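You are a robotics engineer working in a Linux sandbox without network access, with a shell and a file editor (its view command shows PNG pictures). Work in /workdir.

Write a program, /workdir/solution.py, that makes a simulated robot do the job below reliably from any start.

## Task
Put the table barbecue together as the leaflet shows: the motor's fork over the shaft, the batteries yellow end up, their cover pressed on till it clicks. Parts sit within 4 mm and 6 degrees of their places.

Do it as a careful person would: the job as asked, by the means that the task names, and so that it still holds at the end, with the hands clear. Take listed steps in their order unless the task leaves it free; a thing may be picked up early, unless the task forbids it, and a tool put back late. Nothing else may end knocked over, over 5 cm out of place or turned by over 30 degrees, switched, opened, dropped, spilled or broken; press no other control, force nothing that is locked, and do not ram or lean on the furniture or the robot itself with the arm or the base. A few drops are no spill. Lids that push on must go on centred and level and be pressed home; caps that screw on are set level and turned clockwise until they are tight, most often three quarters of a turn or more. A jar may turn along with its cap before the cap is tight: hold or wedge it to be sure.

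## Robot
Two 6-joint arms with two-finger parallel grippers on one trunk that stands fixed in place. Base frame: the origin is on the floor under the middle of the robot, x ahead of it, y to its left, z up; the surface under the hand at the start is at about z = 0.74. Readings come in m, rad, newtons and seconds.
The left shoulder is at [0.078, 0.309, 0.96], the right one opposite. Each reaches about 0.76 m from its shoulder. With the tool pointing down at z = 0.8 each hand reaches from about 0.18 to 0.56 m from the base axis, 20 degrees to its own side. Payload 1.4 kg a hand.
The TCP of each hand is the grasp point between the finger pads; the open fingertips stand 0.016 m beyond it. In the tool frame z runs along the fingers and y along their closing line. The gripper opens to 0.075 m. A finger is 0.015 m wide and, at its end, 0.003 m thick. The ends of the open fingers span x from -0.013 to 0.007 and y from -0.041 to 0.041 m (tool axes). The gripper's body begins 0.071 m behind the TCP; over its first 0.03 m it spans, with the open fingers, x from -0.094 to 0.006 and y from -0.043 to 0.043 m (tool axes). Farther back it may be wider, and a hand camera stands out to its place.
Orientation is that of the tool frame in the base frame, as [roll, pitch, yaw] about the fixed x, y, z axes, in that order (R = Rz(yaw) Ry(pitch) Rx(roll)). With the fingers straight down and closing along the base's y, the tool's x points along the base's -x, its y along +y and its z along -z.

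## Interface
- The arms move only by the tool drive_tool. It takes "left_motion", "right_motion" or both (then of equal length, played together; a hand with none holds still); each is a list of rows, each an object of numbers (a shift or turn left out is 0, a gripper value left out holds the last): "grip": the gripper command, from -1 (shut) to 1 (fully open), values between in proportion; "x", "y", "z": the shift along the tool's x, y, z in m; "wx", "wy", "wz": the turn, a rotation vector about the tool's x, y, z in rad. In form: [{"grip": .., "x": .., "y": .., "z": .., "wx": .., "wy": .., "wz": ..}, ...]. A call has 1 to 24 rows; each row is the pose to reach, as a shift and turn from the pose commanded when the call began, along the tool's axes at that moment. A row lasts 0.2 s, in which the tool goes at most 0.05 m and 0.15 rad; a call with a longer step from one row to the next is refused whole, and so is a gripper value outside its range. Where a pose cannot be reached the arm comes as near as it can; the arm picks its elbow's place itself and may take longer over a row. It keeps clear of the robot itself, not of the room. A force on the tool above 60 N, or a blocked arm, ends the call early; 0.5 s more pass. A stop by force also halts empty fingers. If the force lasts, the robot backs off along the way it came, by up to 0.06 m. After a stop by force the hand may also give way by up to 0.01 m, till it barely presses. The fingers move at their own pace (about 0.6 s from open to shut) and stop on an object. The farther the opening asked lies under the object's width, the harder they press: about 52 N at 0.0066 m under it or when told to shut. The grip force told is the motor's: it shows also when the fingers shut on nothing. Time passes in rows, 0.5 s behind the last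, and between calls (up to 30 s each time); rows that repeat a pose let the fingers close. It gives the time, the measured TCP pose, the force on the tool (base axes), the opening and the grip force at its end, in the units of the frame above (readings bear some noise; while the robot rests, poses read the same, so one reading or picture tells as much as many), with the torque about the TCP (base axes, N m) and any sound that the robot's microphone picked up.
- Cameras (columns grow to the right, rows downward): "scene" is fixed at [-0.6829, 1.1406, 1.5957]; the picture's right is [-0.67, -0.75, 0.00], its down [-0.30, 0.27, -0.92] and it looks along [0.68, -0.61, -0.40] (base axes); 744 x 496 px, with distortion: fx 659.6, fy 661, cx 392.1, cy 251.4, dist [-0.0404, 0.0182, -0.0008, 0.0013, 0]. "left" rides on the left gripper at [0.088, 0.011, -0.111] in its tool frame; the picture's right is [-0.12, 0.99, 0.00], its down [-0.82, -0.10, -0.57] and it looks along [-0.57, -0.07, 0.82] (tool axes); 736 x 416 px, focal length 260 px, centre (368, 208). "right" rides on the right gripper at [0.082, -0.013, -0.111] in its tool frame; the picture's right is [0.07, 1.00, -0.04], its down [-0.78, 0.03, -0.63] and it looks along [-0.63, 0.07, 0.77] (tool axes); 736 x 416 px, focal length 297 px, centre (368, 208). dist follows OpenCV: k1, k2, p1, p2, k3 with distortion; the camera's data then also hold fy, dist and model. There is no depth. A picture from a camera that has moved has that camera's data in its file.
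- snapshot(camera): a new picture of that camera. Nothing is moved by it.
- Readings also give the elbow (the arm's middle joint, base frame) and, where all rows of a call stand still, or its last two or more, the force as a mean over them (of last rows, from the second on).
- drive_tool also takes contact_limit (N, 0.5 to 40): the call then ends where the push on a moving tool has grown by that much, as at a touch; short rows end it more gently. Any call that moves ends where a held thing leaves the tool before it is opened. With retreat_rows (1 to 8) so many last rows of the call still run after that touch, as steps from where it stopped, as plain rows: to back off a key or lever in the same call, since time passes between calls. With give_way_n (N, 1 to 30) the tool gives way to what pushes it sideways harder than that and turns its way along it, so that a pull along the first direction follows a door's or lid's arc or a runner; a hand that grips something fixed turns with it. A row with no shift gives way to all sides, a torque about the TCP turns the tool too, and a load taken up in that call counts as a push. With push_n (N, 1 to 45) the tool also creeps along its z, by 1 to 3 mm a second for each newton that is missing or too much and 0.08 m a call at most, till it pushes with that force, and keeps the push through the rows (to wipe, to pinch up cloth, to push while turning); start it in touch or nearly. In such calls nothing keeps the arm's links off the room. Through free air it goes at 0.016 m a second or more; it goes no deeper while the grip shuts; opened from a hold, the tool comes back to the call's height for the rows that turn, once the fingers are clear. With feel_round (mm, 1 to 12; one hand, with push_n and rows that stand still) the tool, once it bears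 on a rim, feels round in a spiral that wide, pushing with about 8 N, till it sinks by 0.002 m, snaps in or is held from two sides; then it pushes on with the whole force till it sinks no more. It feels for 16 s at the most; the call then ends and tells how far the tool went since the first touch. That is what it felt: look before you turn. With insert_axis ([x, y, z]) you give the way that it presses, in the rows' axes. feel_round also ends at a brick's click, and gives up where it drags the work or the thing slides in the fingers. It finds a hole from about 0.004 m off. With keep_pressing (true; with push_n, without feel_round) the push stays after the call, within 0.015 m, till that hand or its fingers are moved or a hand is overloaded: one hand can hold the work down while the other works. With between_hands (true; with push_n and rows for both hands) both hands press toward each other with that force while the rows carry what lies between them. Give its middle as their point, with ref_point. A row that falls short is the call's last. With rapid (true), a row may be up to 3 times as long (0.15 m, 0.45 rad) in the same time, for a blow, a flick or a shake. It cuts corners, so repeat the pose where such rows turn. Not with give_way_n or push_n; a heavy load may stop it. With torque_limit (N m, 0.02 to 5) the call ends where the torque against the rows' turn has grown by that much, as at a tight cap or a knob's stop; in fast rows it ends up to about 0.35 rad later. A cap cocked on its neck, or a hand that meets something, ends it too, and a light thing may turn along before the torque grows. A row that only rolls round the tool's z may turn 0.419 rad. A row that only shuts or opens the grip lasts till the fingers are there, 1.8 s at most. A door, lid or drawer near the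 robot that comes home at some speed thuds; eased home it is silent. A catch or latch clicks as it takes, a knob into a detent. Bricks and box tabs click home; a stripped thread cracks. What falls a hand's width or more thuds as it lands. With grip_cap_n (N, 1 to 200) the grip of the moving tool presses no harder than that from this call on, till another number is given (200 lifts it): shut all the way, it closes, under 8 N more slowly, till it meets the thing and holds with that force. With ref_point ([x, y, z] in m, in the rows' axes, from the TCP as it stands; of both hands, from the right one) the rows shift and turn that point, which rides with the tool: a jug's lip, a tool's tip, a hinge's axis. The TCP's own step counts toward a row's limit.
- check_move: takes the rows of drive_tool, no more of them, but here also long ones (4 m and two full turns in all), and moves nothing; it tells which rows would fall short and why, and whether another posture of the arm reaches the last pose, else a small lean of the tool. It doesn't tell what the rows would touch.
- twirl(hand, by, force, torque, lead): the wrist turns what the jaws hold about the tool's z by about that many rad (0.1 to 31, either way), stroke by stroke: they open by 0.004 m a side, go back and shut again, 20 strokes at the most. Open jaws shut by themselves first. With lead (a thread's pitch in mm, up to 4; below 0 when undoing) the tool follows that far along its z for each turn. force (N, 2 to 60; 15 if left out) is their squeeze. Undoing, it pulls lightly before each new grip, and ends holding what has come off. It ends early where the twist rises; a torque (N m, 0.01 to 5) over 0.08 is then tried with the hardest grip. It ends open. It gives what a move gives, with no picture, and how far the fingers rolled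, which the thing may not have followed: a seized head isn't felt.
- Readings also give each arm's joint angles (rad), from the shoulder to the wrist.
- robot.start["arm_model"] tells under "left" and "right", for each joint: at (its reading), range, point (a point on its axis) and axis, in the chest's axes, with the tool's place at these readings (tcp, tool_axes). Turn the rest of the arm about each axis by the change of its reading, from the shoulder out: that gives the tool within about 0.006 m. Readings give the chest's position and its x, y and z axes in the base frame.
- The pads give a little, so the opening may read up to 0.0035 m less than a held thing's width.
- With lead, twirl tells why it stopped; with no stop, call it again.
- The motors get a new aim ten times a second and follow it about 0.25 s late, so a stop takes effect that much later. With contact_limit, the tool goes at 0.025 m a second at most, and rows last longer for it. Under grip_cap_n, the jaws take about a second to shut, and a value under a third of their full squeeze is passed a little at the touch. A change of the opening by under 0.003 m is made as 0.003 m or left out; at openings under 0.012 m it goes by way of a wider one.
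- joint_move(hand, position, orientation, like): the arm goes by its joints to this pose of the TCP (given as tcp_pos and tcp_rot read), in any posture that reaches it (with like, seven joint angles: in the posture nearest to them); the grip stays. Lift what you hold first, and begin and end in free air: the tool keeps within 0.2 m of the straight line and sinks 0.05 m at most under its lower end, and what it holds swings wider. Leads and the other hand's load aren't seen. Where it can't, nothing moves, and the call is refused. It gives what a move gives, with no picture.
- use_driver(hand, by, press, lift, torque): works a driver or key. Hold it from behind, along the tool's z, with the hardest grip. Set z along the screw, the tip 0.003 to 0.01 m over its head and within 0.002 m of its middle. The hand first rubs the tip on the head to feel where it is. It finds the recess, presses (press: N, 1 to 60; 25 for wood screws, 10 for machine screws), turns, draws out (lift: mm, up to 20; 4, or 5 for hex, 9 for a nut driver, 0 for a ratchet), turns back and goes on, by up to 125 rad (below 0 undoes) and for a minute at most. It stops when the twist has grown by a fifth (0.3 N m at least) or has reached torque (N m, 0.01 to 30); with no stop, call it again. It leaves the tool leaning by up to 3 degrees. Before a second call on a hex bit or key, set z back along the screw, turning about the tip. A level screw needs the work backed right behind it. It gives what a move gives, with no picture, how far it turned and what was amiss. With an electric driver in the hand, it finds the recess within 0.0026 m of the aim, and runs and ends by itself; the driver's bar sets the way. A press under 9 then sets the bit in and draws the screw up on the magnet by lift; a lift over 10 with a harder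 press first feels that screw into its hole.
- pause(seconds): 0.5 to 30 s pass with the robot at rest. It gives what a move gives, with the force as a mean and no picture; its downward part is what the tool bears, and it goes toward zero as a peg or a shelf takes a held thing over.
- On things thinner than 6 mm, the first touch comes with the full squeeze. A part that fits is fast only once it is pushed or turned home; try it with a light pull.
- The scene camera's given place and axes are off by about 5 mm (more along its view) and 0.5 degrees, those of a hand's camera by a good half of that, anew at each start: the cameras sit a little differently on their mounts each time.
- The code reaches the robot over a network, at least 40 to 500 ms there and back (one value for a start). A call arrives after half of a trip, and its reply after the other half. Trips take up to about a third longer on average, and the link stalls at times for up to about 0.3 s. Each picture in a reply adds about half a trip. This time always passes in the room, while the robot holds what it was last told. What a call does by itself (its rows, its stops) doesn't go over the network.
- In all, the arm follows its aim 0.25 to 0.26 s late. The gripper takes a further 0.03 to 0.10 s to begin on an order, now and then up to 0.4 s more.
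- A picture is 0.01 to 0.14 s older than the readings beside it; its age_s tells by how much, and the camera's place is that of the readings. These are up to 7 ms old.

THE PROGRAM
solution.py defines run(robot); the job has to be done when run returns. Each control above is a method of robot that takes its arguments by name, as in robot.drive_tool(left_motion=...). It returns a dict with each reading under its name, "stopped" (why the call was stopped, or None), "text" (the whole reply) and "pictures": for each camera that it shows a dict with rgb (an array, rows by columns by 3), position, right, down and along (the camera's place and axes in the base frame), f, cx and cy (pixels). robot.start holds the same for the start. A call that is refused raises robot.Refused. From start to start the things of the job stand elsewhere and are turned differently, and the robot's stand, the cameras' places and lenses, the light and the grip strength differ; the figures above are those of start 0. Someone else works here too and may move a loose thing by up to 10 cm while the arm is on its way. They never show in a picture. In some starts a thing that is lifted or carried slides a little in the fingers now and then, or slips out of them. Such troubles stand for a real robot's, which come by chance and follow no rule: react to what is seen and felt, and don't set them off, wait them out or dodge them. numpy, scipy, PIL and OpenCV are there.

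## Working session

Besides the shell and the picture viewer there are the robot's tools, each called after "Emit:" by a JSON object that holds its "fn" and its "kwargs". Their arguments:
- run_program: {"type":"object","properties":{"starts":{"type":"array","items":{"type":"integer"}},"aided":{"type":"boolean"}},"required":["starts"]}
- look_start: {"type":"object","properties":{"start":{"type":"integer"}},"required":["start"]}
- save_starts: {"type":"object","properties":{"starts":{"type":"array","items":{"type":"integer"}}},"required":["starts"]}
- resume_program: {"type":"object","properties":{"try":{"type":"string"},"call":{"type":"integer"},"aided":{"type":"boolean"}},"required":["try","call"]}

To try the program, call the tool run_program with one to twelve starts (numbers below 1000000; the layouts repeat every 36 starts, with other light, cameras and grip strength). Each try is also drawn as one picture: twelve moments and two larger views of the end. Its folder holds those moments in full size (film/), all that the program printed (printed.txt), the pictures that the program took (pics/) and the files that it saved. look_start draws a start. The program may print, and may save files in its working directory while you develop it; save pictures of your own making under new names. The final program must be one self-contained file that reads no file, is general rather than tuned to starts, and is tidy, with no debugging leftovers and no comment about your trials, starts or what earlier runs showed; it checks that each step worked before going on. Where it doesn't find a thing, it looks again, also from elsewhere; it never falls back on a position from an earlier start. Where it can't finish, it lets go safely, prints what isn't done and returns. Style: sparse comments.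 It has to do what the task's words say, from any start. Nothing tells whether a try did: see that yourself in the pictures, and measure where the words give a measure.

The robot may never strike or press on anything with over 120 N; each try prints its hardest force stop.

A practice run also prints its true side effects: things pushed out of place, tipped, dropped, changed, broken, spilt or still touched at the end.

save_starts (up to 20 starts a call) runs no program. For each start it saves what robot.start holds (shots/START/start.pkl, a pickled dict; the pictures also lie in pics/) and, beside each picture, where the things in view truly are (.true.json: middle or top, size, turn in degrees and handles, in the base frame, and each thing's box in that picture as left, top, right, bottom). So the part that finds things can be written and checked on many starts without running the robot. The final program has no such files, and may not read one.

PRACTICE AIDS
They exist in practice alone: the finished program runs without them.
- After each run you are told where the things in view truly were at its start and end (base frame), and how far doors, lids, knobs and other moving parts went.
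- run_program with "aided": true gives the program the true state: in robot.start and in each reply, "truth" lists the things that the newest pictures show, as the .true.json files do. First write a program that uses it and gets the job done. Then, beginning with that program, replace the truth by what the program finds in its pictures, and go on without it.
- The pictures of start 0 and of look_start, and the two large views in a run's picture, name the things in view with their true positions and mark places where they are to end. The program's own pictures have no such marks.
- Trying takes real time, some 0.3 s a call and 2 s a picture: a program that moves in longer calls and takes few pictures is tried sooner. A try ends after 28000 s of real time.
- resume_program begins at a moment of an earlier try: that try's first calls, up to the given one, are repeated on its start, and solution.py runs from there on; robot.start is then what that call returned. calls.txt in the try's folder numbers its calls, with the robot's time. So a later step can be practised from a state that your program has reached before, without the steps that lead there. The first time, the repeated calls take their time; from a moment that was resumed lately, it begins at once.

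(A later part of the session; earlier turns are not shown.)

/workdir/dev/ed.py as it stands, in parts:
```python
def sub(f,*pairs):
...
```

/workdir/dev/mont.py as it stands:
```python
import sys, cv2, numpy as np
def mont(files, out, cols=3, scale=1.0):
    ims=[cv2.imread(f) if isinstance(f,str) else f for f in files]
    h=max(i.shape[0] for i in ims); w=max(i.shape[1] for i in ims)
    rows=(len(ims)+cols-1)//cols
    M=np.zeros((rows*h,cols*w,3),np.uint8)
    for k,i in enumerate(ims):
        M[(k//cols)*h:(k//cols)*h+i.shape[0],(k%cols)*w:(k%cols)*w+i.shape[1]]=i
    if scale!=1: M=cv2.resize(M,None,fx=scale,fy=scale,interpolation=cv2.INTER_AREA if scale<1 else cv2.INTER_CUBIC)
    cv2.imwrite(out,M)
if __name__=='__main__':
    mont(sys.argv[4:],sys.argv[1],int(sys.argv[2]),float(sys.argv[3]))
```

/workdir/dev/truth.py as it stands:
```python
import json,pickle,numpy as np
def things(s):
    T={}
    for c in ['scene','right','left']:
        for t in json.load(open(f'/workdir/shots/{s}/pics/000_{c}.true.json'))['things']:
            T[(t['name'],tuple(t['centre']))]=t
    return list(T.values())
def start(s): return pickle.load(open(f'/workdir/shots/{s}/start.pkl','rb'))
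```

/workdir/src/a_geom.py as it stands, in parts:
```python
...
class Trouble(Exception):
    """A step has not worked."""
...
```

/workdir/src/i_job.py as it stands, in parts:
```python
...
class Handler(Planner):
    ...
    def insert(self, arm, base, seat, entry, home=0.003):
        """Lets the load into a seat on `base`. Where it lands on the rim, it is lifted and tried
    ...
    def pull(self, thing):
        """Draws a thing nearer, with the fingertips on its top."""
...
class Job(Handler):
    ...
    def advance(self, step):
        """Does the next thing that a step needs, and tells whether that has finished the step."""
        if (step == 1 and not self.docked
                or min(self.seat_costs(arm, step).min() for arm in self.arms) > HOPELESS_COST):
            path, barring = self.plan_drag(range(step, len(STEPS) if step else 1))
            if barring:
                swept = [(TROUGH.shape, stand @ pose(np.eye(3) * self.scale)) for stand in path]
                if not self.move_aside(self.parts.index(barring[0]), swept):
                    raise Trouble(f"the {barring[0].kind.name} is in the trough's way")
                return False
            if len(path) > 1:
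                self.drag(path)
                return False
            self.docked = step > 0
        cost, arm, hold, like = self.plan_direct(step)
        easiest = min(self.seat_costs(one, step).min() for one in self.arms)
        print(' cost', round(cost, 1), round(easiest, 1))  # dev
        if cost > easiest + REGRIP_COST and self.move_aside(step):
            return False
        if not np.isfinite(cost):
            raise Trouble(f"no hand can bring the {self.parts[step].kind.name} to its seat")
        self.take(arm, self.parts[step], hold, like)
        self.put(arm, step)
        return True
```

```bash
cd /workdir; cat dev/mock.py dev/build.py dev/ed.py dev/sf.py
```

```text
# kinematic mock: runs the planning of the whole job on true layouts. mock.py 0,1,2 [seed for displaced things]
import sys,time,glob,pickle,builtins,traceback,os
os.environ['OMP_NUM_THREADS']=os.environ['OPENBLAS_NUM_THREADS']='1'
sys.path.insert(0,'/workdir/dev')
import truth
for f in sorted(glob.glob('/workdir/src/*.py'))+['/workdir/dev/hook.py']:
    exec(compile(''.join(l if '# build: drop' not in l else '\n' for l in open(f)),f,'exec'))
LEAF=pickle.load(open('/workdir/dev/leaf.pkl','rb'))
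class Mock:
    class Refused(Exception): pass
    def __init__(s,n): s.start=truth.start(n); s.r={k:v for k,v in s.start.items() if k!='pictures'}; s.r.update(stopped=None,text=''); s.rows=0; s.gap=1; s.gw=0
    def put(s,side,M): s.r[side+'_tcp_pos']=M[:3,3].tolist(); s.r[side+'_tcp_rot']=Rotation.from_matrix(M[:3,:3]).as_euler('xyz').tolist()
    def drive_tool(s,**k):
        for arm in s.job.arms:
            side=arm.side; rows=k.get(side+'_motion')
            if not rows: continue
            M=pose(Rotation.from_euler('xyz',s.r[side+'_tcp_rot']).as_matrix(),s.r[side+'_tcp_pos'])
            P=M@nudged(np.eye(4),np.array([[0]*6]+[[r[c] for c in('x','y','z','wx','wy','wz')] for r in rows],float)); d=twist_between(P[:-1],P[1:])
            assert norm(d[:,:3],axis=1).max()<.05 and norm(d[:,3:],axis=1).max()<.15,d
            sp=arm.joints_for(P)[1].min()
            if sp<0: EV.append(f'REACH{sp:.2f}')
            s.put(side,P[-1]); s.rows+=len(rows)+3
            if 'grip' in rows[0]: s.r[side+'_gripper_width']=max(s.gw,(rows[0]['grip']+1)/2*.075)
        return dict(s.r,heard='click')
    def joint_move(s,**k): return dict(s.r)
EV=[]
class MJob(Job):
    def look(s,arm=None): return None
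    def track(s,v,t): return True
    def grasp(s,arm,t,h):
        s.robot.gw=t.kind.holds.widths[h]*s.scale
        EV.append(f"{t.kind.name.split()[-1][:2]}{arm.side[0].upper()}{round(np.degrees(np.arccos(-(t.at[:3,:3]@t.kind.holds.axes[h])[2,2])))}")
        super().grasp(arm,t,h); s.robot.gw=0
    def set_down(s,*a): EV[-1]='('+EV[-1]+')'; super().set_down(*a)
    def drag(s,p): super().drag(p); t=s.trough.at; EV[-1]=f'[{EV[-1]} {t[0,3]:.2f},{t[1,3]:.2f},{yaw_of(t)/DEG:.0f}]'
def setup(n):
    m=Mock(n); job=m.job=MJob(m); T={'leaflet':LEAF[n%36]}
    for t in truth.things(n): T.setdefault(t['name'].split()[-1],[]).append(t)
    from_truth(job,T); assign(job); return job
def displace(job,t,rng):
    o=footprint(t.kind.shape.probes*job.scale); fm=job.free_map([x.body for x in job.things if not x.rides_on(t)])
    for _ in range(200):
        a=rng.uniform(0,6.28); d=rng.uniform(.05,.1); M=shift(d*np.cos(a),d*np.sin(a))@t.at@pose(rz(rng.uniform(-.3,.3)))
        if least_on(fm,M[None],o)[0]>.01 and M[0,3]>.22: t.local=inv(job.table.at)@M; return
if __name__=='__main__':
    V=os.environ.get('V')
    if not V: say=print
    for n in (range(36) if sys.argv[1]=='all' else range(0,36,2) if sys.argv[1]=='even' else range(1,36,2) if sys.argv[1]=='odd' else map(int,sys.argv[1].split(','))):
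        t0=time.time(); EV.clear()
        try:
            job=setup(n); step=0
            if len(sys.argv)>2: displace(job,job.trough,np.random.default_rng([n,int(sys.argv[2])])); job.mark_table()
            for _ in range(34):
                step+=job.advance(step)
                if step==len(STEPS): break
            else: EV.append('LOOP')
        except Trouble as e: EV.append(f'FAIL {e}')
        except Exception: EV.append(traceback.format_exc()[-600:])
        builtins.print(n,f'{time.time()-t0:.0f}s',' '.join(EV),flush=True)
# build.py [dev files...]: concatenates src/ (and the dev hooks named) into solution.py
import sys,glob,re
out=''
for f in sorted(glob.glob('/workdir/src/*.py')):
    out+=''.join(l for l in open(f) if '# build: drop' not in l and (len(sys.argv)>1 or '# dev' not in l))
for f in sys.argv[1:]:
    out+='\n\n'+(f+'\n' if '=' in f else open(f'/workdir/dev/{f}.py').read())
open('/workdir/solution.py','w').write(re.sub(r'\n{4,}','\n\n\n',out))
compile(out,'solution.py','exec'); print(len(out.splitlines()),'lines')
def sub(f,*pairs):
    f='/workdir/'+f; s=open(f).read()
    for a,b in zip(pairs[::2],pairs[1::2]):
        if isinstance(a,tuple):
            assert s.count(a[0])==1,(a[0],s.count(a[0])); i=s.index(a[0]); j=s.index(a[1],i+1) if a[1] else len(s); s=s[:i]+b+s[j:]
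        else:
            assert s.count(a)==1,(a,s.count(a)); s=s.replace(a,b)
    open(f,'w').write(s)
# sf.py run cols zoom items...: f12 = fit overlay (cropped), p30 = whole picture, p30:x:y:w:h = crop (upright coords)
import sys,glob,pickle; sys.path.insert(0,'/workdir/src'); sys.path.insert(0,'/workdir/dev')
from d_arm import *
import b_parts
from mont import mont
KINDS={k.name:k for k in vars(b_parts).values() if isinstance(k,Kind)}
def load(run): return pickle.load(open(sorted(glob.glob(f'/workdir/runs/*{run}/log.pkl'))[-1],'rb'))
def picture(D,i,c=None):
    P=D['log'][i][2]['pictures']; c=c or list(P)[0]; p=dict(P[c]); p['rgb']=cv2.imdecode(p['rgb'],1); return c,p
def view_of(D,F):
    c,p=picture(D,F['pic']); v=View(p,F['camera']); v.clear=np.unpackbits(D['masks'][F['pic']]).reshape(v.clear.shape); v.name=c
    S=pose(np.eye(3)*F['scale'])
    return v,[(KINDS[n].shape,a@S) for n,a in F['others'] if n in KINDS]
def overlay(D,k,z,crop=(620,400)):
    F=D['fits'][k] if isinstance(k,int) else k; v,O=view_of(D,F); sh=KINDS[F['kind']].shape
    idx,pts,ln=visible_edges(v,sh,F['at'],F['scale'],O,3000); px=v.project(apply(F['at'],pts if len(idx) else sh.corners))[0]
    if z==0: z=float(np.clip(min(np.array(crop)/(np.ptp(px,axis=0)+30)),0.84,5))
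    im=cv2.resize(v.rgb[...,::-1],None,fx=z,fy=z,interpolation=cv2.INTER_CUBIC)
    if len(idx):
        w=match(v,F['at'][None],pts,sh.tangent[idx],ln,0.8)[2][0]
        for p,ww in zip(px,w): cv2.circle(im,tuple((((p+0.5)*z-0.5)*16).astype(int)),12 if z>1.2 else 4,(0,255,0) if ww>0.3 else (255,0,255),-1,cv2.LINE_AA,4)
    c=(px.min(0)+px.max(0))/2*z; w,h=crop
    x=int(np.clip(c[0]-w/2,0,max(0,im.shape[1]-w))); y=int(np.clip(c[1]-h/2,0,max(0,im.shape[0]-h))); im=im[y:y+h,x:x+w]
    im=np.ascontiguousarray(im[::-1,::-1] if v.name!='scene' else im)
    cv2.putText(im,f"f{k if isinstance(k,int) else ''} p{F['pic']} {F['score']:.2f}",(5,18),0,0.55,(255,255,0),2); return im
if __name__=='__main__':
    D=load(sys.argv[1]); z=float(sys.argv[3]); ims=[]
    for a in sys.argv[4:]:
        if a[0]=='@': D=load(a[1:]); continue
        if a[0]=='f': ims.append(overlay(D,int(a[1:]),z)); continue
        i,*r=map(int,a[1:].split(':')); c,p=picture(D,i); im=p['rgb'][...,::-1]
        if c!='scene': im=im[::-1,::-1]
        if r: im=im[r[1]:r[1]+r[3],r[0]:r[0]+r[2]]
        zz=z or min(620/im.shape[1],400/im.shape[0])
        im=cv2.resize(np.ascontiguousarray(im),None,fx=zz,fy=zz,interpolation=cv2.INTER_CUBIC); cv2.putText(im,a,(5,18),0,0.55,(255,255,0),2); ims.append(im)
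    mont(ims,'/workdir/view/a.png',int(sys.argv[2]))
```

```bash
cd /workdir && python - <<'E'
import sys; sys.path.insert(0,'dev')
from ed import sub
sub('src/i_job.py','''        if not np.isfinite(cost):
            raise Trouble(f"no hand can bring the {self.parts[step].kind.name} to its seat")
''','''        if not np.isfinite(easiest):
            raise Trouble(f"no hand can bring the {self.parts[step].kind.name} to its seat")
        if not np.isfinite(cost):
            self.pull(self.parts[step])
            return False
''')
E
(python dev/mock.py 17,27,4,21,24,26 > /tmp/a.txt & python dev/mock.py 6,13,14,15,32,34 > /tmp/b.txt; wait; cat /tmp/a.txt /tmp/b.txt)
```

```text
17 13s grR10 [trR0 0.36,0.01,-135] reR10 reR10 shR13 moR0 baR0 baR40 coR0 spL30 spL0 spL0 spL0 spL0 spL0 guR10
27 17s grL10 (moL0) [trL0 0.36,0.06,-160] reR10 reR30 shR8 moL10 baR0 baL30 clearance(arm,path,arm.width); A=s.gap_between_arms(arm,path)-.02; k=np.minimum(G,A).argmin()
  File "/workdir/src/e_room.py", line 137, in clearance
    centres, radii, tool = arm.balls(angles, width)
                           ~~~~~~~~~^^^^^^^^^^^^^^^
  File "/workdir/src/d_arm.py", line 237, in balls
    places, axes, tool = self.links(angles)
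                         ~~~~~~~~~~^^^^^^^^
  File "/workdir/src/d_arm.py", line 187, in links
    swing, tips = rz(angles[..., 0]), np.cumsum(angles[..., 1:4], -1)
                     ~~~~~~^^^^^^^^
TypeError: 'NoneType' object is not subscriptable

4 27s grR54 [trR47 0.66,-0.09,-81] [trR40 0.66,-0.00,-126] [trL47 0.40,0.01,-153] reR10 reR20 shR13 moR0 baR0 baR40 (coR54) coR0 spL0 spL0 spL10 spL10 spL10 spL20 guR20
21 13s grL30 [trL20 0.36,0.05,-173] reR10 reR30 shR8 moR10 baR40 baR20 coR40 spL0 spL0 spL0 spL0 spL0 spL10 FAIL no hand can get at the cog guard
24 23s grL0 [trL10 0.36,0.10,178] reR10 reL0 shR8 moR15 baR0 (baL54) baR0 FAIL no hand can bring the battery cover to its seat
26 17s grR0 [trR0 0.37,-0.02,-141] reR10 reR10 shR13 moR0 baR0 baR30 coR30 spL10 spL10 spL10 spL10 spL10 spL10 guR10
6 11s grL40 [trL20 0.43,0.06,-166] reR20 reR40 shR13 moR40 baR0 baR40 FAIL no hand can get at the battery cover
13 17s [trR60 0.58,0.04,-48] grL40 [trL30 0.42,0.01,-165] reR10 reR30 shR13 moR0 baR30 baR0 coR0 spL0 spL10 spL10 spL10 spL20 spL30 guR10
14 13s grR20 [trR0 0.35,-0.05,-94] reR10 reR0 shR21 moR10 baR20 baR30 coR20 spR30 spL20 spL10 spL10 spL0 spL0 guR20
15 13s grR30 [trR0 0.38,-0.07,-103] reR10 reR0 shR21 moR20 baR47 baR10 coR30 spL30 spL30 spL20 spL10 spL10 spL10 guR20
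32 20s grL47 [trL40 0.62,0.02,-90] [trL40 0.37,0.02,-171] reR10 reR20 shR8 (moR40) moR0 baR20 baR0 coR0 spL0 spL0 spL0 spL10 spL10 spL20 guR0
34 14s grR30 [trR10 0.35,-0.05,-177] reR0 reR10 shR8 (moR10) moR0 (baR40) baR0 baR15 FAIL no hand can bring the battery cover to its seat
```

View /workdir/start0/pics/000_scene.png

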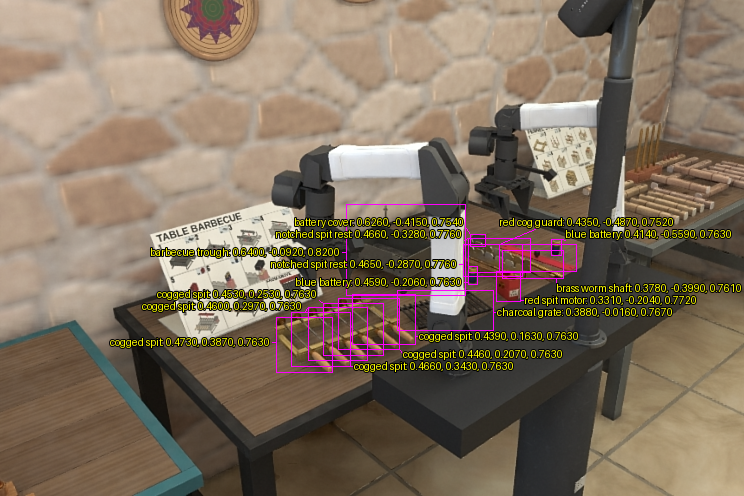

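```bash
cd /workdir && python dev/build.py hook r1
```

```text
1863 lines
```

Emit:
{"fn": "run_program", "kwargs": {"starts": [1,26,14,2], "aided": true}}

```text
start 1: the program ran to its end; ended at 427 s after 240 calls; force stops 0; side effects: none; picture: runs/015_start1/film.png
truly, at the start (base frame, m): barbecue trough middle [0.52, -0.13, 0.828], turned -92.0 degrees; charcoal grate middle [0.335, -0.045, 0.776], turned -91.0 degrees; notched spit rest middle [0.4, -0.375, 0.785], turned 3.0 degrees; notched spit rest middle [0.398, -0.335, 0.785], turned 3.0 degrees; brass worm shaft middle [0.424, -0.458, 0.77], turned 177.0 degrees; red spit motor middle [0.338, -0.251, 0.781], turned -10.0 degrees; blue battery middle [0.49, -0.602, 0.773], turned 59.0 degrees; blue battery middle [0.73, -0.351, 0.773], turned -60.0 degrees; cogged spit middle [0.445, 0.409, 0.772], turned -81.0 degrees; cogged spit middle [0.452, 0.366, 0.772], turned -81.0 degrees; cogged spit middle [0.459, 0.322, 0.772], turned -81.0 degrees; cogged spit middle [0.466, 0.278, 0.772], turned -81.0 degrees; cogged spit middle [0.473, 0.234, 0.772], turned -81.0 degrees; cogged spit middle [0.479, 0.19, 0.772], turned -81.0 degrees; red cog guard middle [0.48, -0.533, 0.761], turned 0.0 degrees; battery cover middle [0.631, -0.396, 0.763], turned -53.0 degrees
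truly, at the end (base frame, m): barbecue trough middle [0.406, -0.035, 0.828], turned -160.0 degrees; charcoal grate middle [0.424, -0.003, 0.822], turned -161.0 degrees; notched spit rest middle [0.398, 0.061, 0.86], turned 20.0 degrees; notched spit rest middle [0.445, -0.074, 0.86], turned 20.0 degrees; brass worm shaft middle [0.453, -0.093, 0.856], turned -160.0 degrees; red spit motor middle [0.313, -0.144, 0.85], turned -160.0 degrees; blue battery middle [0.314, -0.159, 0.875], turned 77.0 degrees; blue battery middle [0.785, -0.136, 0.761], turned -16.0 degrees; cogged spit middle [0.445, 0.409, 0.772], turned -81.0 degrees; cogged spit middle [0.452, 0.366, 0.772], turned -81.0 degrees; cogged spit middle [0.459, 0.322, 0.772], turned -81.0 degrees; cogged spit middle [0.466, 0.278, 0.772], turned -81.0 degrees; cogged spit middle [0.473, 0.234, 0.772], turned -81.0 degrees; cogged spit middle [0.479, 0.19, 0.772], turned -81.0 degrees; red cog guard middle [0.48, -0.533, 0.761], turned 0.0 degrees; battery cover middle [0.631, -0.396, 0.763], turned -53.0 degrees
{'name': 'blue battery', 'centre': [0.785, -0.136, 0.761], 'size': [0.024, 0.024, 0.046], 'yaw': -16.0, 'tilt': 90, 'foot_top_z': [0.745, 0.778]}
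grate:r14@20 drag:r9/9>-164 rest:r33@10 x x x rest:r34@20 shaft:r73@10 motor:r32@0 battery:r64@20 battery:r188@54 [the battery is not where it should be #235] DROP h=178 571s

start 26: the program ran to its end; ended at 30 s after 22 calls; force stops 0; side effects: none; picture: runs/015_start26/film.png
truly, at the start (base frame, m): barbecue trough middle [0.456, -0.145, 0.827], turned -69.0 degrees; charcoal grate middle [0.22, -0.012, 0.775], turned -92.0 degrees; notched spit rest middle [0.354, -0.376, 0.784], turned -5.0 degrees; notched spit rest middle [0.357, -0.335, 0.784], turned -5.0 degrees; brass worm shaft middle [0.397, -0.477, 0.769], turned -164.0 degrees; red spit motor middle [0.229, -0.209, 0.78], turned -139.0 degrees; blue battery middle [0.546, -0.315, 0.771], turned -130.0 degrees; blue battery middle [0.643, -0.35, 0.771], turned 180.0 degrees; cogged spit middle [0.329, 0.381, 0.771], turned -76.0 degrees; cogged spit middle [0.34, 0.338, 0.771], turned -76.0 degrees; cogged spit middle [0.35, 0.294, 0.771], turned -76.0 degrees; cogged spit middle [0.361, 0.25, 0.771], turned -76.0 degrees; cogged spit middle [0.372, 0.207, 0.771], turned -76.0 degrees; cogged spit middle [0.383, 0.163, 0.771], turned -76.0 degrees; red cog guard middle [0.324, -0.575, 0.76], turned -20.0 degrees; battery cover middle [0.724, -0.413, 0.762], turned 108.0 degrees
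truly, at the end (base frame, m): barbecue trough middle [0.456, -0.145, 0.827], turned -69.0 degrees; charcoal grate middle [0.22, -0.012, 0.775], turned -92.0 degrees; notched spit rest middle [0.354, -0.376, 0.784], turned -5.0 degrees; notched spit rest middle [0.357, -0.335, 0.784], turned -5.0 degrees; brass worm shaft middle [0.397, -0.477, 0.769], turned -164.0 degrees; blue battery middle [0.546, -0.315, 0.771], turned -130.0 degrees; blue battery middle [0.643, -0.35, 0.771], turned 180.0 degrees; cogged spit middle [0.329, 0.381, 0.771], turned -76.0 degrees; cogged spit middle [0.34, 0.338, 0.771], turned -76.0 degrees; cogged spit middle [0.35, 0.294, 0.771], turned -76.0 degrees; cogged spit middle [0.361, 0.25, 0.771], turned -76.0 degrees; cogged spit middle [0.372, 0.207, 0.771], turned -76.0 degrees; cogged spit middle [0.383, 0.163, 0.771], turned -76.0 degrees; red cog guard middle [0.324, -0.575, 0.76], turned -20.0 degrees; battery cover middle [0.724, -0.413, 0.762], turned 108.0 degrees; shaft block middle [0.397, -0.477, 0.759], turned -74.0 degrees
[no hand can get at the grate #23] [no hand can get at the grate #23] [no hand can get at the grate #23] [no hand can get at the grate #23] [no hand can get at the grate #23] 36s

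start 14: the program ran to its end; ended at 449 s after 325 calls; force stops 0; side effects: none; picture: runs/015_start14/film.png
truly, at the start (base frame, m): barbecue trough middle [0.501, -0.098, 0.824], turned -94.0 degrees; charcoal grate middle [0.311, -0.058, 0.769], turned -93.0 degrees; notched spit rest middle [0.332, -0.38, 0.778], turned 6.0 degrees; notched spit rest middle [0.328, -0.34, 0.778], turned 6.0 degrees; brass worm shaft middle [0.417, -0.442, 0.763], turned -169.0 degrees; red spit motor middle [0.319, -0.256, 0.774], turned 47.0 degrees; blue battery middle [0.592, -0.383, 0.765], turned 69.0 degrees; blue battery middle [0.624, -0.329, 0.765], turned 22.0 degrees; cogged spit middle [0.372, 0.361, 0.764], turned -89.0 degrees; cogged spit middle [0.373, 0.314, 0.764], turned -89.0 degrees; cogged spit middle [0.374, 0.267, 0.764], turned -89.0 degrees; cogged spit middle [0.375, 0.22, 0.764], turned -89.0 degrees; cogged spit middle [0.376, 0.172, 0.764], turned -89.0 degrees; cogged spit middle [0.377, 0.125, 0.764], turned -89.0 degrees; red cog guard middle [0.371, -0.553, 0.753], turned 173.0 degrees; battery cover middle [0.623, -0.542, 0.755], turned 142.0 degrees
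truly, at the end (base frame, m): barbecue trough middle [0.394, -0.091, 0.824], turned -101.0 degrees; charcoal grate middle [0.38, -0.06, 0.818], turned -101.0 degrees; notched spit rest middle [0.302, -0.046, 0.859], turned 79.0 degrees; notched spit rest middle [0.451, -0.076, 0.859], turned 79.0 degrees; brass worm shaft middle [0.472, -0.078, 0.854], turned -101.0 degrees; red spit motor middle [0.443, -0.234, 0.848], turned -101.0 degrees; blue battery middle [0.457, -0.242, 0.874], turned 33.0 degrees; blue battery middle [0.426, -0.236, 0.874], turned -11.0 degrees; cogged spit middle [0.372, 0.361, 0.764], turned -89.0 degrees; cogged spit middle [0.373, 0.314, 0.764], turned -89.0 degrees; cogged spit middle [0.374, 0.267, 0.764], turned -89.0 degrees; cogged spit middle [0.375, 0.22, 0.764], turned -89.0 degrees; cogged spit middle [0.376, 0.172, 0.764], turned -89.0 degrees; cogged spit middle [0.377, 0.125, 0.764], turned -89.0 degrees; red cog guard middle [0.371, -0.553, 0.753], turned 173.0 degrees; battery cover middle [0.644, -0.554, 0.755], turned 144.0 degrees
grate:r15@30 drag:r7/7>-103 rest:r34@20 rest:r32@0 shaft:r74@20 motor:r3@10 battery:r35@30 battery:r45@30 pull:100@42 [the battery cover is not where it should be #249] moved[101. -75.   1.] pull:100@46 [the battery cover is not where it should be #267] moved[ 89. -68.  -0.] pull:100@46 [the battery cover is not where it should be #285] moved[ 91. -69.  -0.] pull:100@46 [the battery cover is not where it should be #303] moved[ 88. -70.  -1.] pull:100@46 [the battery cover is not where it should be #321] moved[ 91. -71.  -0.] 580s

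start 2: the program ran to its end; ended at 677 s after 522 calls; force stops 0; side effects: foukou spit5 is still touched; picture: runs/015_start2/film.png
truly, at the start (base frame, m): barbecue trough middle [0.538, 0.03, 0.818], turned -117.0 degrees; charcoal grate middle [0.268, 0.082, 0.764], turned -95.0 degrees; notched spit rest middle [0.348, -0.247, 0.772], turned 2.0 degrees; notched spit rest middle [0.347, -0.204, 0.772], turned 2.0 degrees; brass worm shaft middle [0.342, -0.324, 0.757], turned 170.0 degrees; red spit motor middle [0.262, -0.102, 0.768], turned -81.0 degrees; blue battery middle [0.527, -0.181, 0.76], turned 171.0 degrees; blue battery middle [0.358, -0.095, 0.76], turned 161.0 degrees; cogged spit middle [0.378, 0.496, 0.759], turned -98.0 degrees; cogged spit middle [0.371, 0.45, 0.759], turned -98.0 degrees; cogged spit middle [0.365, 0.404, 0.759], turned -98.0 degrees; cogged spit middle [0.359, 0.358, 0.759], turned -98.0 degrees; cogged spit middle [0.352, 0.312, 0.759], turned -98.0 degrees; cogged spit middle [0.346, 0.266, 0.759], turned -98.0 degrees; red cog guard middle [0.375, -0.461, 0.748], turned -158.0 degrees; battery cover middle [0.645, -0.223, 0.75], turned 90.0 degrees
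truly, at the end (base frame, m): barbecue trough middle [0.335, 0.05, 0.818], turned -173.0 degrees; charcoal grate middle [0.361, 0.073, 0.812], turned -173.0 degrees; notched spit rest middle [0.349, 0.15, 0.852], turned 7.0 degrees; notched spit rest middle [0.366, 0.0, 0.852], turned 7.0 degrees; brass worm shaft middle [0.369, -0.02, 0.847], turned -174.0 degrees; red spit motor middle [0.214, -0.039, 0.841], turned -173.0 degrees; cogged spit middle [0.378, 0.496, 0.759], turned -98.0 degrees; cogged spit middle [0.371, 0.45, 0.759], turned -98.0 degrees; cogged spit middle [0.365, 0.405, 0.759], turned -98.0 degrees; cogged spit middle [0.359, 0.359, 0.759], turned -98.0 degrees; cogged spit middle [0.352, 0.312, 0.759], turned -98.0 degrees; cogged spit middle [0.255, 0.098, 0.891], turned -174.0 degrees; red cog guard middle [0.375, -0.461, 0.748], turned -158.0 degrees; battery cover middle [0.209, -0.036, 0.885], turned -173.0 degrees; shaft block middle [0.341, -0.324, 0.747], turned -100.0 degrees; spit rack middle [0.399, 0.376, 0.749], turned -98.0 degrees
  press 6 [ 0.8 -1.9  1.1 -0.5 -0.8 -0.3] [-1.  -5.2 21.9] None
  press 10 [ 2.8 -1.2 -6.3 -0.2 -1.3 -0.4] [-0.3 -2.2 23.3] None
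grate:r16@40 x x x x x drag:l12/12>-180 drag:l4/4>-176 rest:r33@10 rest:r36@40 shaft:r72@0 motor:r15@30 aside motor:r12@0 battery:r92@0 battery:r152@0 cover:r16@40 spit:l2@0 x x x x x x x x x x x x x x x x x x x x x x x x [the spit does not go into its seat #523] 1025s
```

```bash
cd /workdir && grep -n "NOTE\|^step" runs/015_start2/out.txt | head -60 | tr '\n' ';'; echo; awk '/NOTE cover/,/NOTE x 3[0-9][0-9]/' runs/015_start2/out.txt | cut -c1-170 | head -120
```

```text
91:step 0 23 31;93:NOTE grate:r16@40 23;114:NOTE x 41;119:NOTE x 46;123:NOTE x 50;132:NOTE x 56;144:NOTE x 68;171:step 1 91 139;172:NOTE drag:l12/12>-180 91;180:step 1 108 195;181:NOTE drag:l4/4>-176 108;189:step 1 122 222;191:NOTE rest:r33@10 122;232:step 2 151 289;234:NOTE rest:r36@40 151;275:step 3 179 340;277:NOTE shaft:r72@0 179;314:step 4 203 379;316:NOTE motor:r15@30 203;325:NOTE aside 212;334:step 4 224 415;336:NOTE motor:r12@0 224;370:step 5 249 456;372:NOTE battery:r92@0 249;417:step 6 278 504;419:NOTE battery:r152@0 278;464:step 7 307 546;466:NOTE cover:r16@40 307;518:step 8 339 629;520:NOTE spit:l2@0 339;548:NOTE x 360;555:NOTE x 367;567:NOTE x 375;578:NOTE x 383;585:NOTE x 390;592:NOTE x 397;603:NOTE x 405;610:NOTE x 412;617:NOTE x 419;625:NOTE x 424;632:NOTE x 431;639:NOTE x 438;648:NOTE x 444;653:NOTE x 449;660:NOTE x 456;671:NOTE x 464;678:NOTE x 471;685:NOTE x 478;696:NOTE x 486;703:NOTE x 493;710:NOTE x 500;721:NOTE x 508;728:NOTE x 515;735:NOTE x 522;736:NOTE [the spit does not go into its seat #523] 523;
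NOTE cover:r16@40 307
     fit 298 pic 308 battery cover 0.78/346 d [-0.4  0.3 -1.7 -0.1  0.4  0. ] scale 1.0064
     fit 299 pic 308 battery cover 0.78/347 d [-0.5  0.3 -1.6 -0.   0.4  0.1] scale 1.0064
     fit 300 pic 311 battery cover 0.80/389 d [ 0.5 -1.7  0.5  0.1 -0.   0.1] scale 1.0064
     fit 301 pic 311 battery cover 0.80/390 d [ 0.7 -1.9  0.5 -0.  -0.  -0.1] scale 1.0064
  width 0.0411 miss [ 0.68  0.46 -0.88 -0.28 -0.16  0.19]
  offset [ 1.45  0.27 -1.96 -0.02  0.49  0.25]
     fit 302 pic 314 battery cover 0.81/320 d [ 0.5  0.1 -0.1 -0.   0.  -0.1] scale 1.0064
     fit 303 pic 314 battery cover 0.83/322 d [ 2.5  0.3  0.9  0.1 -3.7 -0.1] scale 1.0064
     fit 304 pic 318 trough 0.59/1992 d [-0.6  1.3 -1.1 -0.1 -0.1  0.1] scale 1.0064
     fit 305 pic 318 trough 0.59/1972 d [-0.7  1.4 -1.2 -0.1 -0.1  0.1] scale 1.0064
     fit 306 pic 318 motor 0.70/501 d [-0.2 -0.7 -0.7  0.2  0.3 -0.1] scale 1.0064
     fit 307 pic 318 motor 0.71/502 d [-0.4 -0.9 -0.7  0.   0.5  0. ] scale 1.0064
     fit 308 pic 318 battery cover 0.73/161 d [-0.1  0.3 -0.   0.2  0.1 -0.1] scale 1.0064
     fit 309 pic 318 battery cover 0.74/160 d [-0.1  0.8 -0.1  0.3  0.1 -0.1] scale 1.0064
  over [-0. -0.] [ 0.49 -0.26 41.71  0.15 -0.02 -0.05] miss [-0.49  0.21  1.57 -0.16  0.01 -0.05] [ 0.1 -1.5  2. ]
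     fit 310 pic 320 trough 0.57/2103 d [-0.3  0.6 -0.4 -0.2 -0.1 -0. ] scale 1.0064
     fit 311 pic 320 trough 0.57/2106 d [-0.4  0.8 -0.5 -0.2 -0.1 -0. ] scale 1.0064
     fit 312 pic 320 motor 0.71/506 d [-0.1 -0.5 -0.3  0.   0.1  0. ] scale 1.0064
     fit 313 pic 320 motor 0.72/520 d [-0.2 -0.9 -0.2 -0.2  0.3  0.2] scale 1.0064
     fit 314 pic 320 battery cover 0.74/158 d [-0.1  0.1 -0.   0.   0.1 -0. ] scale 1.0063
     fit 315 pic 320 battery cover 0.74/158 d [-0.1  0.4 -0.1  0.1  0.1 -0. ] scale 1.0063
  over [-0. -0.] [ 0.94  0.06 34.26  0.06 -0.11 -0.01] miss [-0.87 -0.14 -0.85 -0.07  0.11 -0.01] [0.1 1.1 0.1]
  over [-0. -0.] [ 0.21 -0.   31.73  0.06 -0.11 -0.12] miss [-0.16 -0.01  0.57 -0.07  0.11 -0.12] [-0.1  0.1  1.2]
  down 25 [-0.93 -0.34 -0.09 -0.08  0.07 -0.04] [-0.9  0.1  0.9]
  down 20 [ 0.28 -0.33  0.13 -0.2   0.06 -0.09] [-0.4 -0.1  0. ]
  down 15 [ 0.4  -0.63  0.36 -0.2   0.07 -0.09] [0.2 0.6 0.7]
  down 10 [ 0.22 -0.64 -0.31 -0.21  0.11 -0.11] [-0.2  0.4  1.6]
  down 5 [ 0.63  0.16  1.22  0.13  0.04 -0.01] [-1.1 -1.1  3.3]
  down 4 [0.83 2.24 2.36 0.58 0.35 0.03] [-2.1 -1.7  5.5]
     fit 316 pic 329 trough 0.49/2445 d [-0.  -0.8  0.1 -0.1  0.   0.1] scale 1.0063
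     fit 317 pic 329 trough 0.52/2570 d [ 1.1 -2.3 -0.8 -0.2  0.1 -0.5] scale 1.0063
     fit 318 pic 329 motor 0.70/282 d [ 0.5  0.1 -0.1 -0.   0.4  0.1] scale 1.0063
     fit 319 pic 329 motor 0.72/296 d [ 0.7  0.9 -0.6 -0.1  0.2 -0. ] scale 1.0063
     fit 320 pic 329 battery cover 0.76/118 d [-0.1  0.1 -0.   0.   0.  -0. ] scale 1.0063
     fit 321 pic 329 battery cover 0.77/117 d [-0.1  0.7 -0.2  0.1  0.   0. ] scale 1.0063
  lowered [-0.3 -3.3  6.4 -0.7 -0.2 -0.1]
  press 6 [ 0.8 -1.9  1.1 -0.5 -0.8 -0.3] [-1.  -5.2 21.9] None
  press 10 [ 2.8 -1.2 -6.3 -0.2 -1.3 -0.4] [-0.3 -2.2 23.3] None
     fit 322 pic 332 trough 0.16/2197 d [-0.1  1.   1.2 -0.1 -0.  -0.1] scale 1.0063
     fit 323 pic 332 trough 0.31/2353 d [  5.5 -16.9  -0.7  -0.   -0.1  -1.6] scale 1.0063
     fit 324 pic 332 motor 0.23/214 d [-1.7  0.8 -0.   0.  -0.4 -0.5] scale 1.0063
     fit 325 pic 332 motor 0.45/360 d [-3.5 -2.9 -0.1  2.5  1.3  0.2] scale 1.0063
     fit 326 pic 332 battery cover 0.49/131 d [ 0.1  0.   0.3 -0.8 -0.1  0.1] scale 1.0063
     fit 327 pic 332 battery cover 0.83/95 d [ 0.3 -3.   0.9 -7.3 -0.8  0.1] scale 1.0063
     fit 328 pic 338 trough 0.47/2613 d [ 1.6 -1.7 -0.3 -0.2 -0.1 -0.4] scale 1.0063
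     fit 329 pic 338 trough 0.47/2613 d [ 1.7 -2.  -0.2 -0.2 -0.1 -0.5] scale 1.0063
     fit 330 pic 338 motor 0.61/263 d [ 2.3  0.7  1.1 -2.9 -0.1  0.6] scale 1.0062
     fit 331 pic 338 motor 0.74/212 d [ 3.   2.5 -0.4 -3.  -1.1  0.6] scale 1.0062
     fit 332 pic 338 battery cover 0.68/249 d [-1.8 -1.  -1.1  2.   0.4  0.7] scale 1.0062
     fit 333 pic 338 battery cover 0.70/249 d [-2.1 -1.1 -1.1  2.   0.6  1. ] scale 1.0062
  end battery cover [-1.4 -8.2  0.3  6.4  0.1  0.3]
step 8 339 629
 cost 0.0 0.0
NOTE spit:l2@0 339
     fit 334 pic 341 rack of the spits 0.59/2623 d [ 1.2 -1.4 -1.4 -0.1 -0.3 -0.3] scale 1.0063
     fit 335 pic 341 rack of the spits 0.59/2623 d [ 1.2 -1.4 -1.4 -0.1 -0.3 -0.3] scale 1.0063
     fit 336 pic 341 spit 0.28/629 d [-0.1  2.5 -0.  -0.   0.   0.6] scale 1.0066
     fit 337 pic 341 spit 0.61/630 d [-0.3  5.7  1.7  0.1  0.5  0. ] scale 1.0066
     fit 338 pic 344 rack of the spits 0.56/2365 d [-0.6  1.  -1.5 -0.1 -0.2  0.2] scale 1.0069
     fit 339 pic 344 rack of the spits 0.57/2394 d [ 0.4 11.8 -0.8  0.2 -0.   0.3] scale 1.0069
     fit 340 pic 344 spit 0.59/490 d [-0.5  1.2  0.8 -0.   0.3 -0.2] scale 1.0071
     fit 341 pic 344 spit 0.59/492 d [-0.6  1.3  1.4  0.   0.4 -0.2] scale 1.0071
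  width 0.0039 miss [ 1.19  0.16  0.86 -0.02 -0.05  0.08]
  offset [ 0.76 -0.85  0.01 -0.03  0.07  0.08]
     fit 342 pic 347 spit 0.58/413 d [-0.1  0.2  0.7  0.1  0.6  0.3] scale 1.0071
     fit 343 pic 347 spit 0.61/414 d [-0.3  0.5  0.3  0.2  1.5  0.5] scale 1.0071
     fit 344 pic 351 trough 0.65/1804 d [-0.6  0.2  1.1  0.1 -0.2 -0.1] scale 1.0073
     fit 345 pic 351 trough 0.65/1810 d [-0.6  0.2  1.1  0.1 -0.2 -0.1] scale 1.0073
     fit 346 pic 351 spit 0.73/414 d [ 0.1  0.1  0.3 -0.   0.   0.1] scale 1.0072
     fit 347 pic 351 spit 0.73/415 d [ 0.2  0.1  0.9 -0.3 -0.   0.1] scale 1.0072
  over [-0. -0.] [-0.14 -0.17 29.8  -0.17  0.07  0.06] miss [-0.14  0.13  0.65  0.05  0.19  0.06] [0.7 0.3 0.8]
     fit 348 pic 353 trough 0.64/1848 d [-0.   0.   0.1  0.  -0.  -0. ] scale 1.0072
     fit 349 pic 353 trough 0.64/1841 d [-0.   0.   0.1  0.  -0.  -0. ] scale 1.0072
     fit 350 pic 353 spit 0.73/415 d [ 0.1 -0.   0.3 -0.2 -0.   0.1] scale 1.0072
     fit 351 pic 353 spit 0.73/411 d [ 0.1  0.   0.9 -0.7 -0.1  0.1] scale 1.0072
  over [-0. -0.] [-0.41  0.26 23.92 -0.21 -0.14  0.12] miss [ 0.26  0.48 -0.22 -0.16  0.19  0.12] [-0.2  0.4  0.5]
  over [-0. -0.] [-0.48 -0.64 20.7   0.09  0.08 -0.16] miss [-0.71  0.38  0.57  0.09 -0.08 -0.16] [ 1.   0.  -0.1]
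  down 14 [-0.75  0.39 -0.26  0.1  -0.07 -0.33] [-0.3  0.2  1.3]
  down 9 [ 0.1  -0.11  0.32  0.1  -0.07 -0.33] [ 0.8  0.2 -0.6]
  down 4 [-0.66  0.2   0.9   0.23 -0.18 -0.45] [ 0.5 -1.2  4.4]
  down -1 [-0.31  1.91  5.07  0.71 -0.32 -0.39] [ 0.1 -1.2 13.6]
NOTE x 360
```

View /workdir/runs/015_start2/film.png

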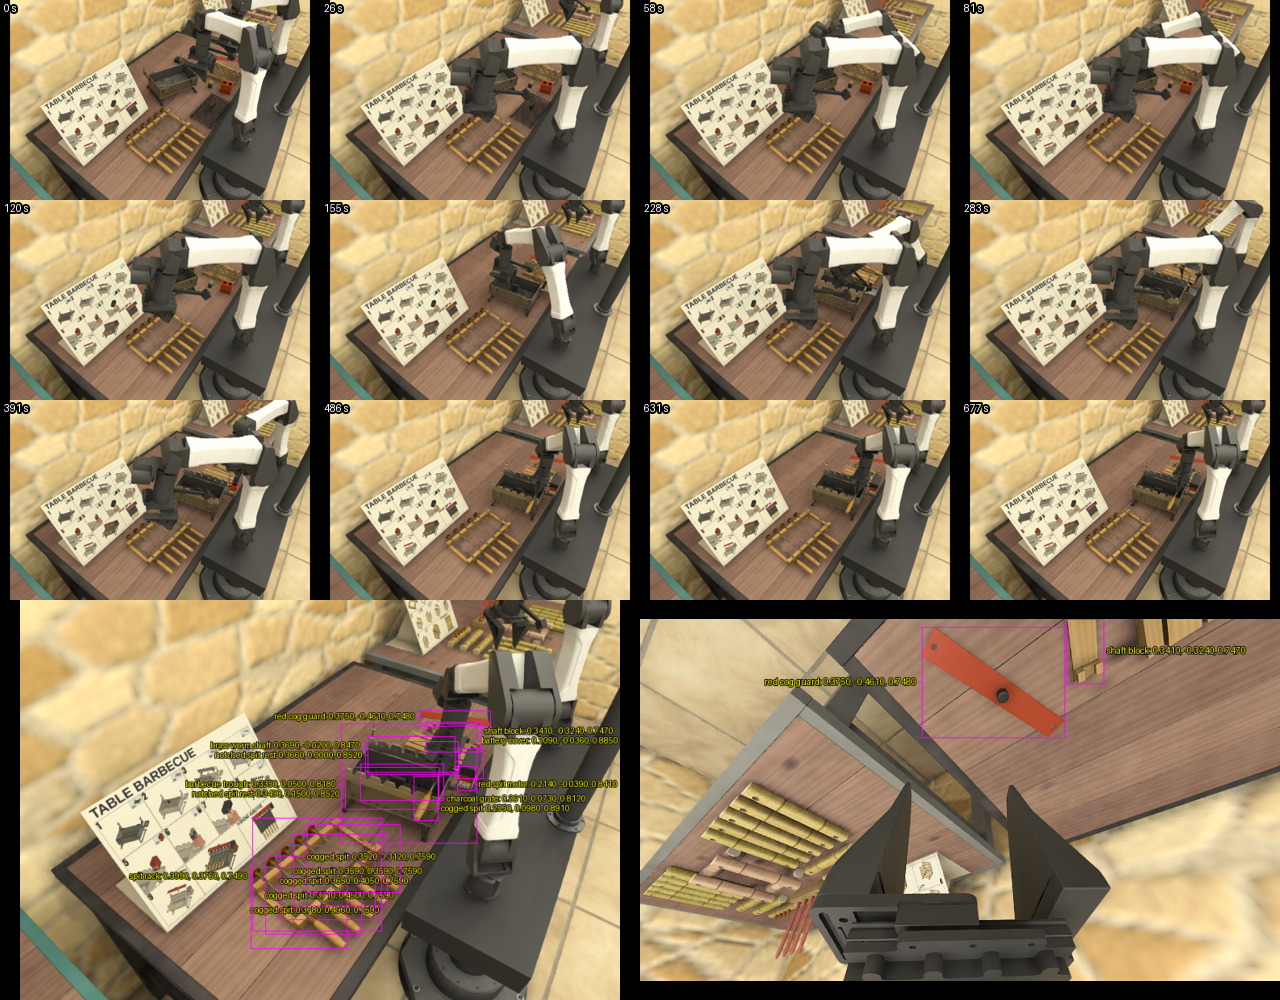

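```bash
cd /workdir && python dev/sf.py 015_start2 2 0.9 p320 p329 p332 p338 p353 p368 2>&1 | tail -3; sed -n 548,590p runs/015_start2/out.txt | cut -c1-150
```

```text
    P=D['log'][i][2]['pictures']; c=c or list(P)[0]; p=dict(P[c]); p['rgb']=cv2.imdecode(p['rgb'],1); return c,p
                                         ~~~~~~~^^^
IndexError: list index out of range
NOTE x 360
  over [0.4 0.4] [ 0.2   1.15 23.96  0.4   0.35 -0.4 ] miss [ 0.65  0.23 -0.17  0.39 -0.36 -0.39] [-1.5  1.  -0.1]
  over [0.4 0.4] [ 0.04  0.24 19.25 -0.01  0.09 -0.17] miss [-0.21  0.33 -0.88  0.09  0.02 -0.17] [-3.2  3.1 -1.3]
  down 14 [-0.25  0.54 -0.61  0.21  0.03 -0.17] [ 0.  -0.4  0.1]
  down 9 [ 0.1   0.34  0.06  0.1   0.03 -0.06] [ 0.4  1.5 -0.3]
  down 4 [-0.05  0.15  0.94  0.22  0.04 -0.17] [-0.1 -0.6  4.3]
  down -1 [-0.2   1.86  5.21  0.58 -0.17 -0.17] [ 0.8 -2.2 16.1]
NOTE x 367
  over [ 0.8 -0.4] [ 0.74  0.41 24.38  0.29  0.07 -0.29] miss [ 0.77  0.13  0.26  0.11 -0.28 -0.28] [-0.5 -0.2  0.8]
  over [ 0.8 -0.4] [ 0.81  0.24 20.17  0.18  0.2  -0.29] miss [ 0.61  0.03  0.05  0.22 -0.16 -0.28] [-0.3  1.2  0.6]
  down 14 [ 0.77  0.84  0.42  0.23 -0.16 -0.17] [-0.9  0.8  0.5]
  down 9 [ 0.42  0.15  0.19  0.12 -0.16 -0.28] [ 0.8 -1.8  0.4]
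  down 4 [-0.13  0.85  0.87  0.24 -0.26 -0.17] [ 1.8 -2.4  4.5]
  down -1 [ 0.12  2.36  4.64  0.54 -0.36 -0.05] [-0.6 -2.4 16.1]
     fit 352 pic 374 trough 0.62/1902 d [ 0.   1.3 -1.4 -0.   0.1  0.3] scale 1.0073
     fit 353 pic 374 trough 0.63/1898 d [ 0.   1.3 -1.4 -0.   0.1  0.3] scale 1.0073
     fit 354 pic 374 spit 0.72/415 d [ 0.  -0.   0.1 -0.   0.   0. ] scale 1.0074
     fit 355 pic 374 spit 0.72/414 d [ 0.1 -0.   0.1 -0.1 -0.   0.1] scale 1.0074
  lowered [-0.5  0.1  5.   0.5  0.4 -0.3]
NOTE x 375
     fit 356 pic 376 trough 0.65/1716 d [ 0.7  0.1  1.3 -0.  -0.1  0.1] scale 1.0074
     fit 357 pic 376 trough 0.65/1722 d [ 0.7  0.1  1.3 -0.  -0.1  0.1] scale 1.0074
     fit 358 pic 376 spit 0.76/416 d [0.1 0.1 0.3 0.1 0.  0. ] scale 1.0074
     fit 359 pic 376 spit 0.76/413 d [0.1 0.2 0.6 0.1 0.  0.1] scale 1.0074
  over [-0.8  0.8] [ 0.75 -0.18 23.17  0.02 -0.04  0.13] miss [-0.82 -1.69 -0.94 -0.04 -0.02  0.13] [ 0.1 -1.   0.7]
  over [-0.8  0.8] [-1.76  0.54 20.38  0.02  0.07  0.19] miss [-0.37  0.92  0.25  0.07 -0.01  0.19] [ 0.3 -1.5 -0.3]
  down 14 [-0.5   1.32  1.03 -0.08 -0.13  0.14] [ 1.1 -1.2  0.7]
  down 9 [-0.14  1.33  1.21 -0.09 -0.02  0.14] [-1.8  0.4 -0.7]
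  down 4 [ 0.12  1.54  1.69 -0.03 -0.01  0.14] [-1.1 -0.4  2.8]
  down -1 [-0.22  3.45  5.67  0.39 -0.15  0.14] [-0.2 -3.1 15.1]
NOTE x 383
  over [-0.4  1.2] [-1.35  1.99 24.39  0.25 -0.11  0.03] miss [ 0.66  1.04  0.28 -0.08 -0.26  0.04] [0.9 0.2 0.9]
  over [-0.4  1.2] [-0.75  1.02 20.19 -0.1  -0.21  0.03] miss [-0.19  0.34  0.07 -0.22  0.08  0.03] [-1.2  0.7  0.5]
  down 14 [-0.72  1.05  0.55 -0.1   0.09  0.03] [0.1 1.3 1.1]
  down 9 [-0.56  0.55  0.53 -0.1   0.15  0.03] [ 0.  -0.1  0.6]
  down 4 [-0.4   0.46  1.41 -0.09  0.15  0.03] [-0.1 -0.6  4.4]
  down -1 [-0.84  1.56  5.49  0.32  0.01  0.03] [ 2.2 -3.7 16.8]
NOTE x 390
  over [ 0.8 -1.2] [-0.37 -0.82 24.41  0.03 -0.1  -0.13] miss [ 0.25  1.22  0.29 -0.09 -0.05 -0.13] [-0.4  0.6  0.1]
  over [ 0.8 -1.2] [ 0.58 -1.88 20.1  -0.08  0.03 -0.19] miss [-0.7   0.13 -0.03  0.02  0.08 -0.19] [-0.7  1.5  0.4]
  down 14 [-0.03  0.03 -0.25 -0.08 -0.04 -0.07] [ 0.3 -1.4  1.1]
  down 9 [ 0.63  0.03  0.33 -0.07 -0.04 -0.07] [ 0.  -0.5  0.4]
  down 4 [ 0.08  0.74  1.41  0.04 -0.03  0.04] [ 0.6 -1.6  4.9]
```

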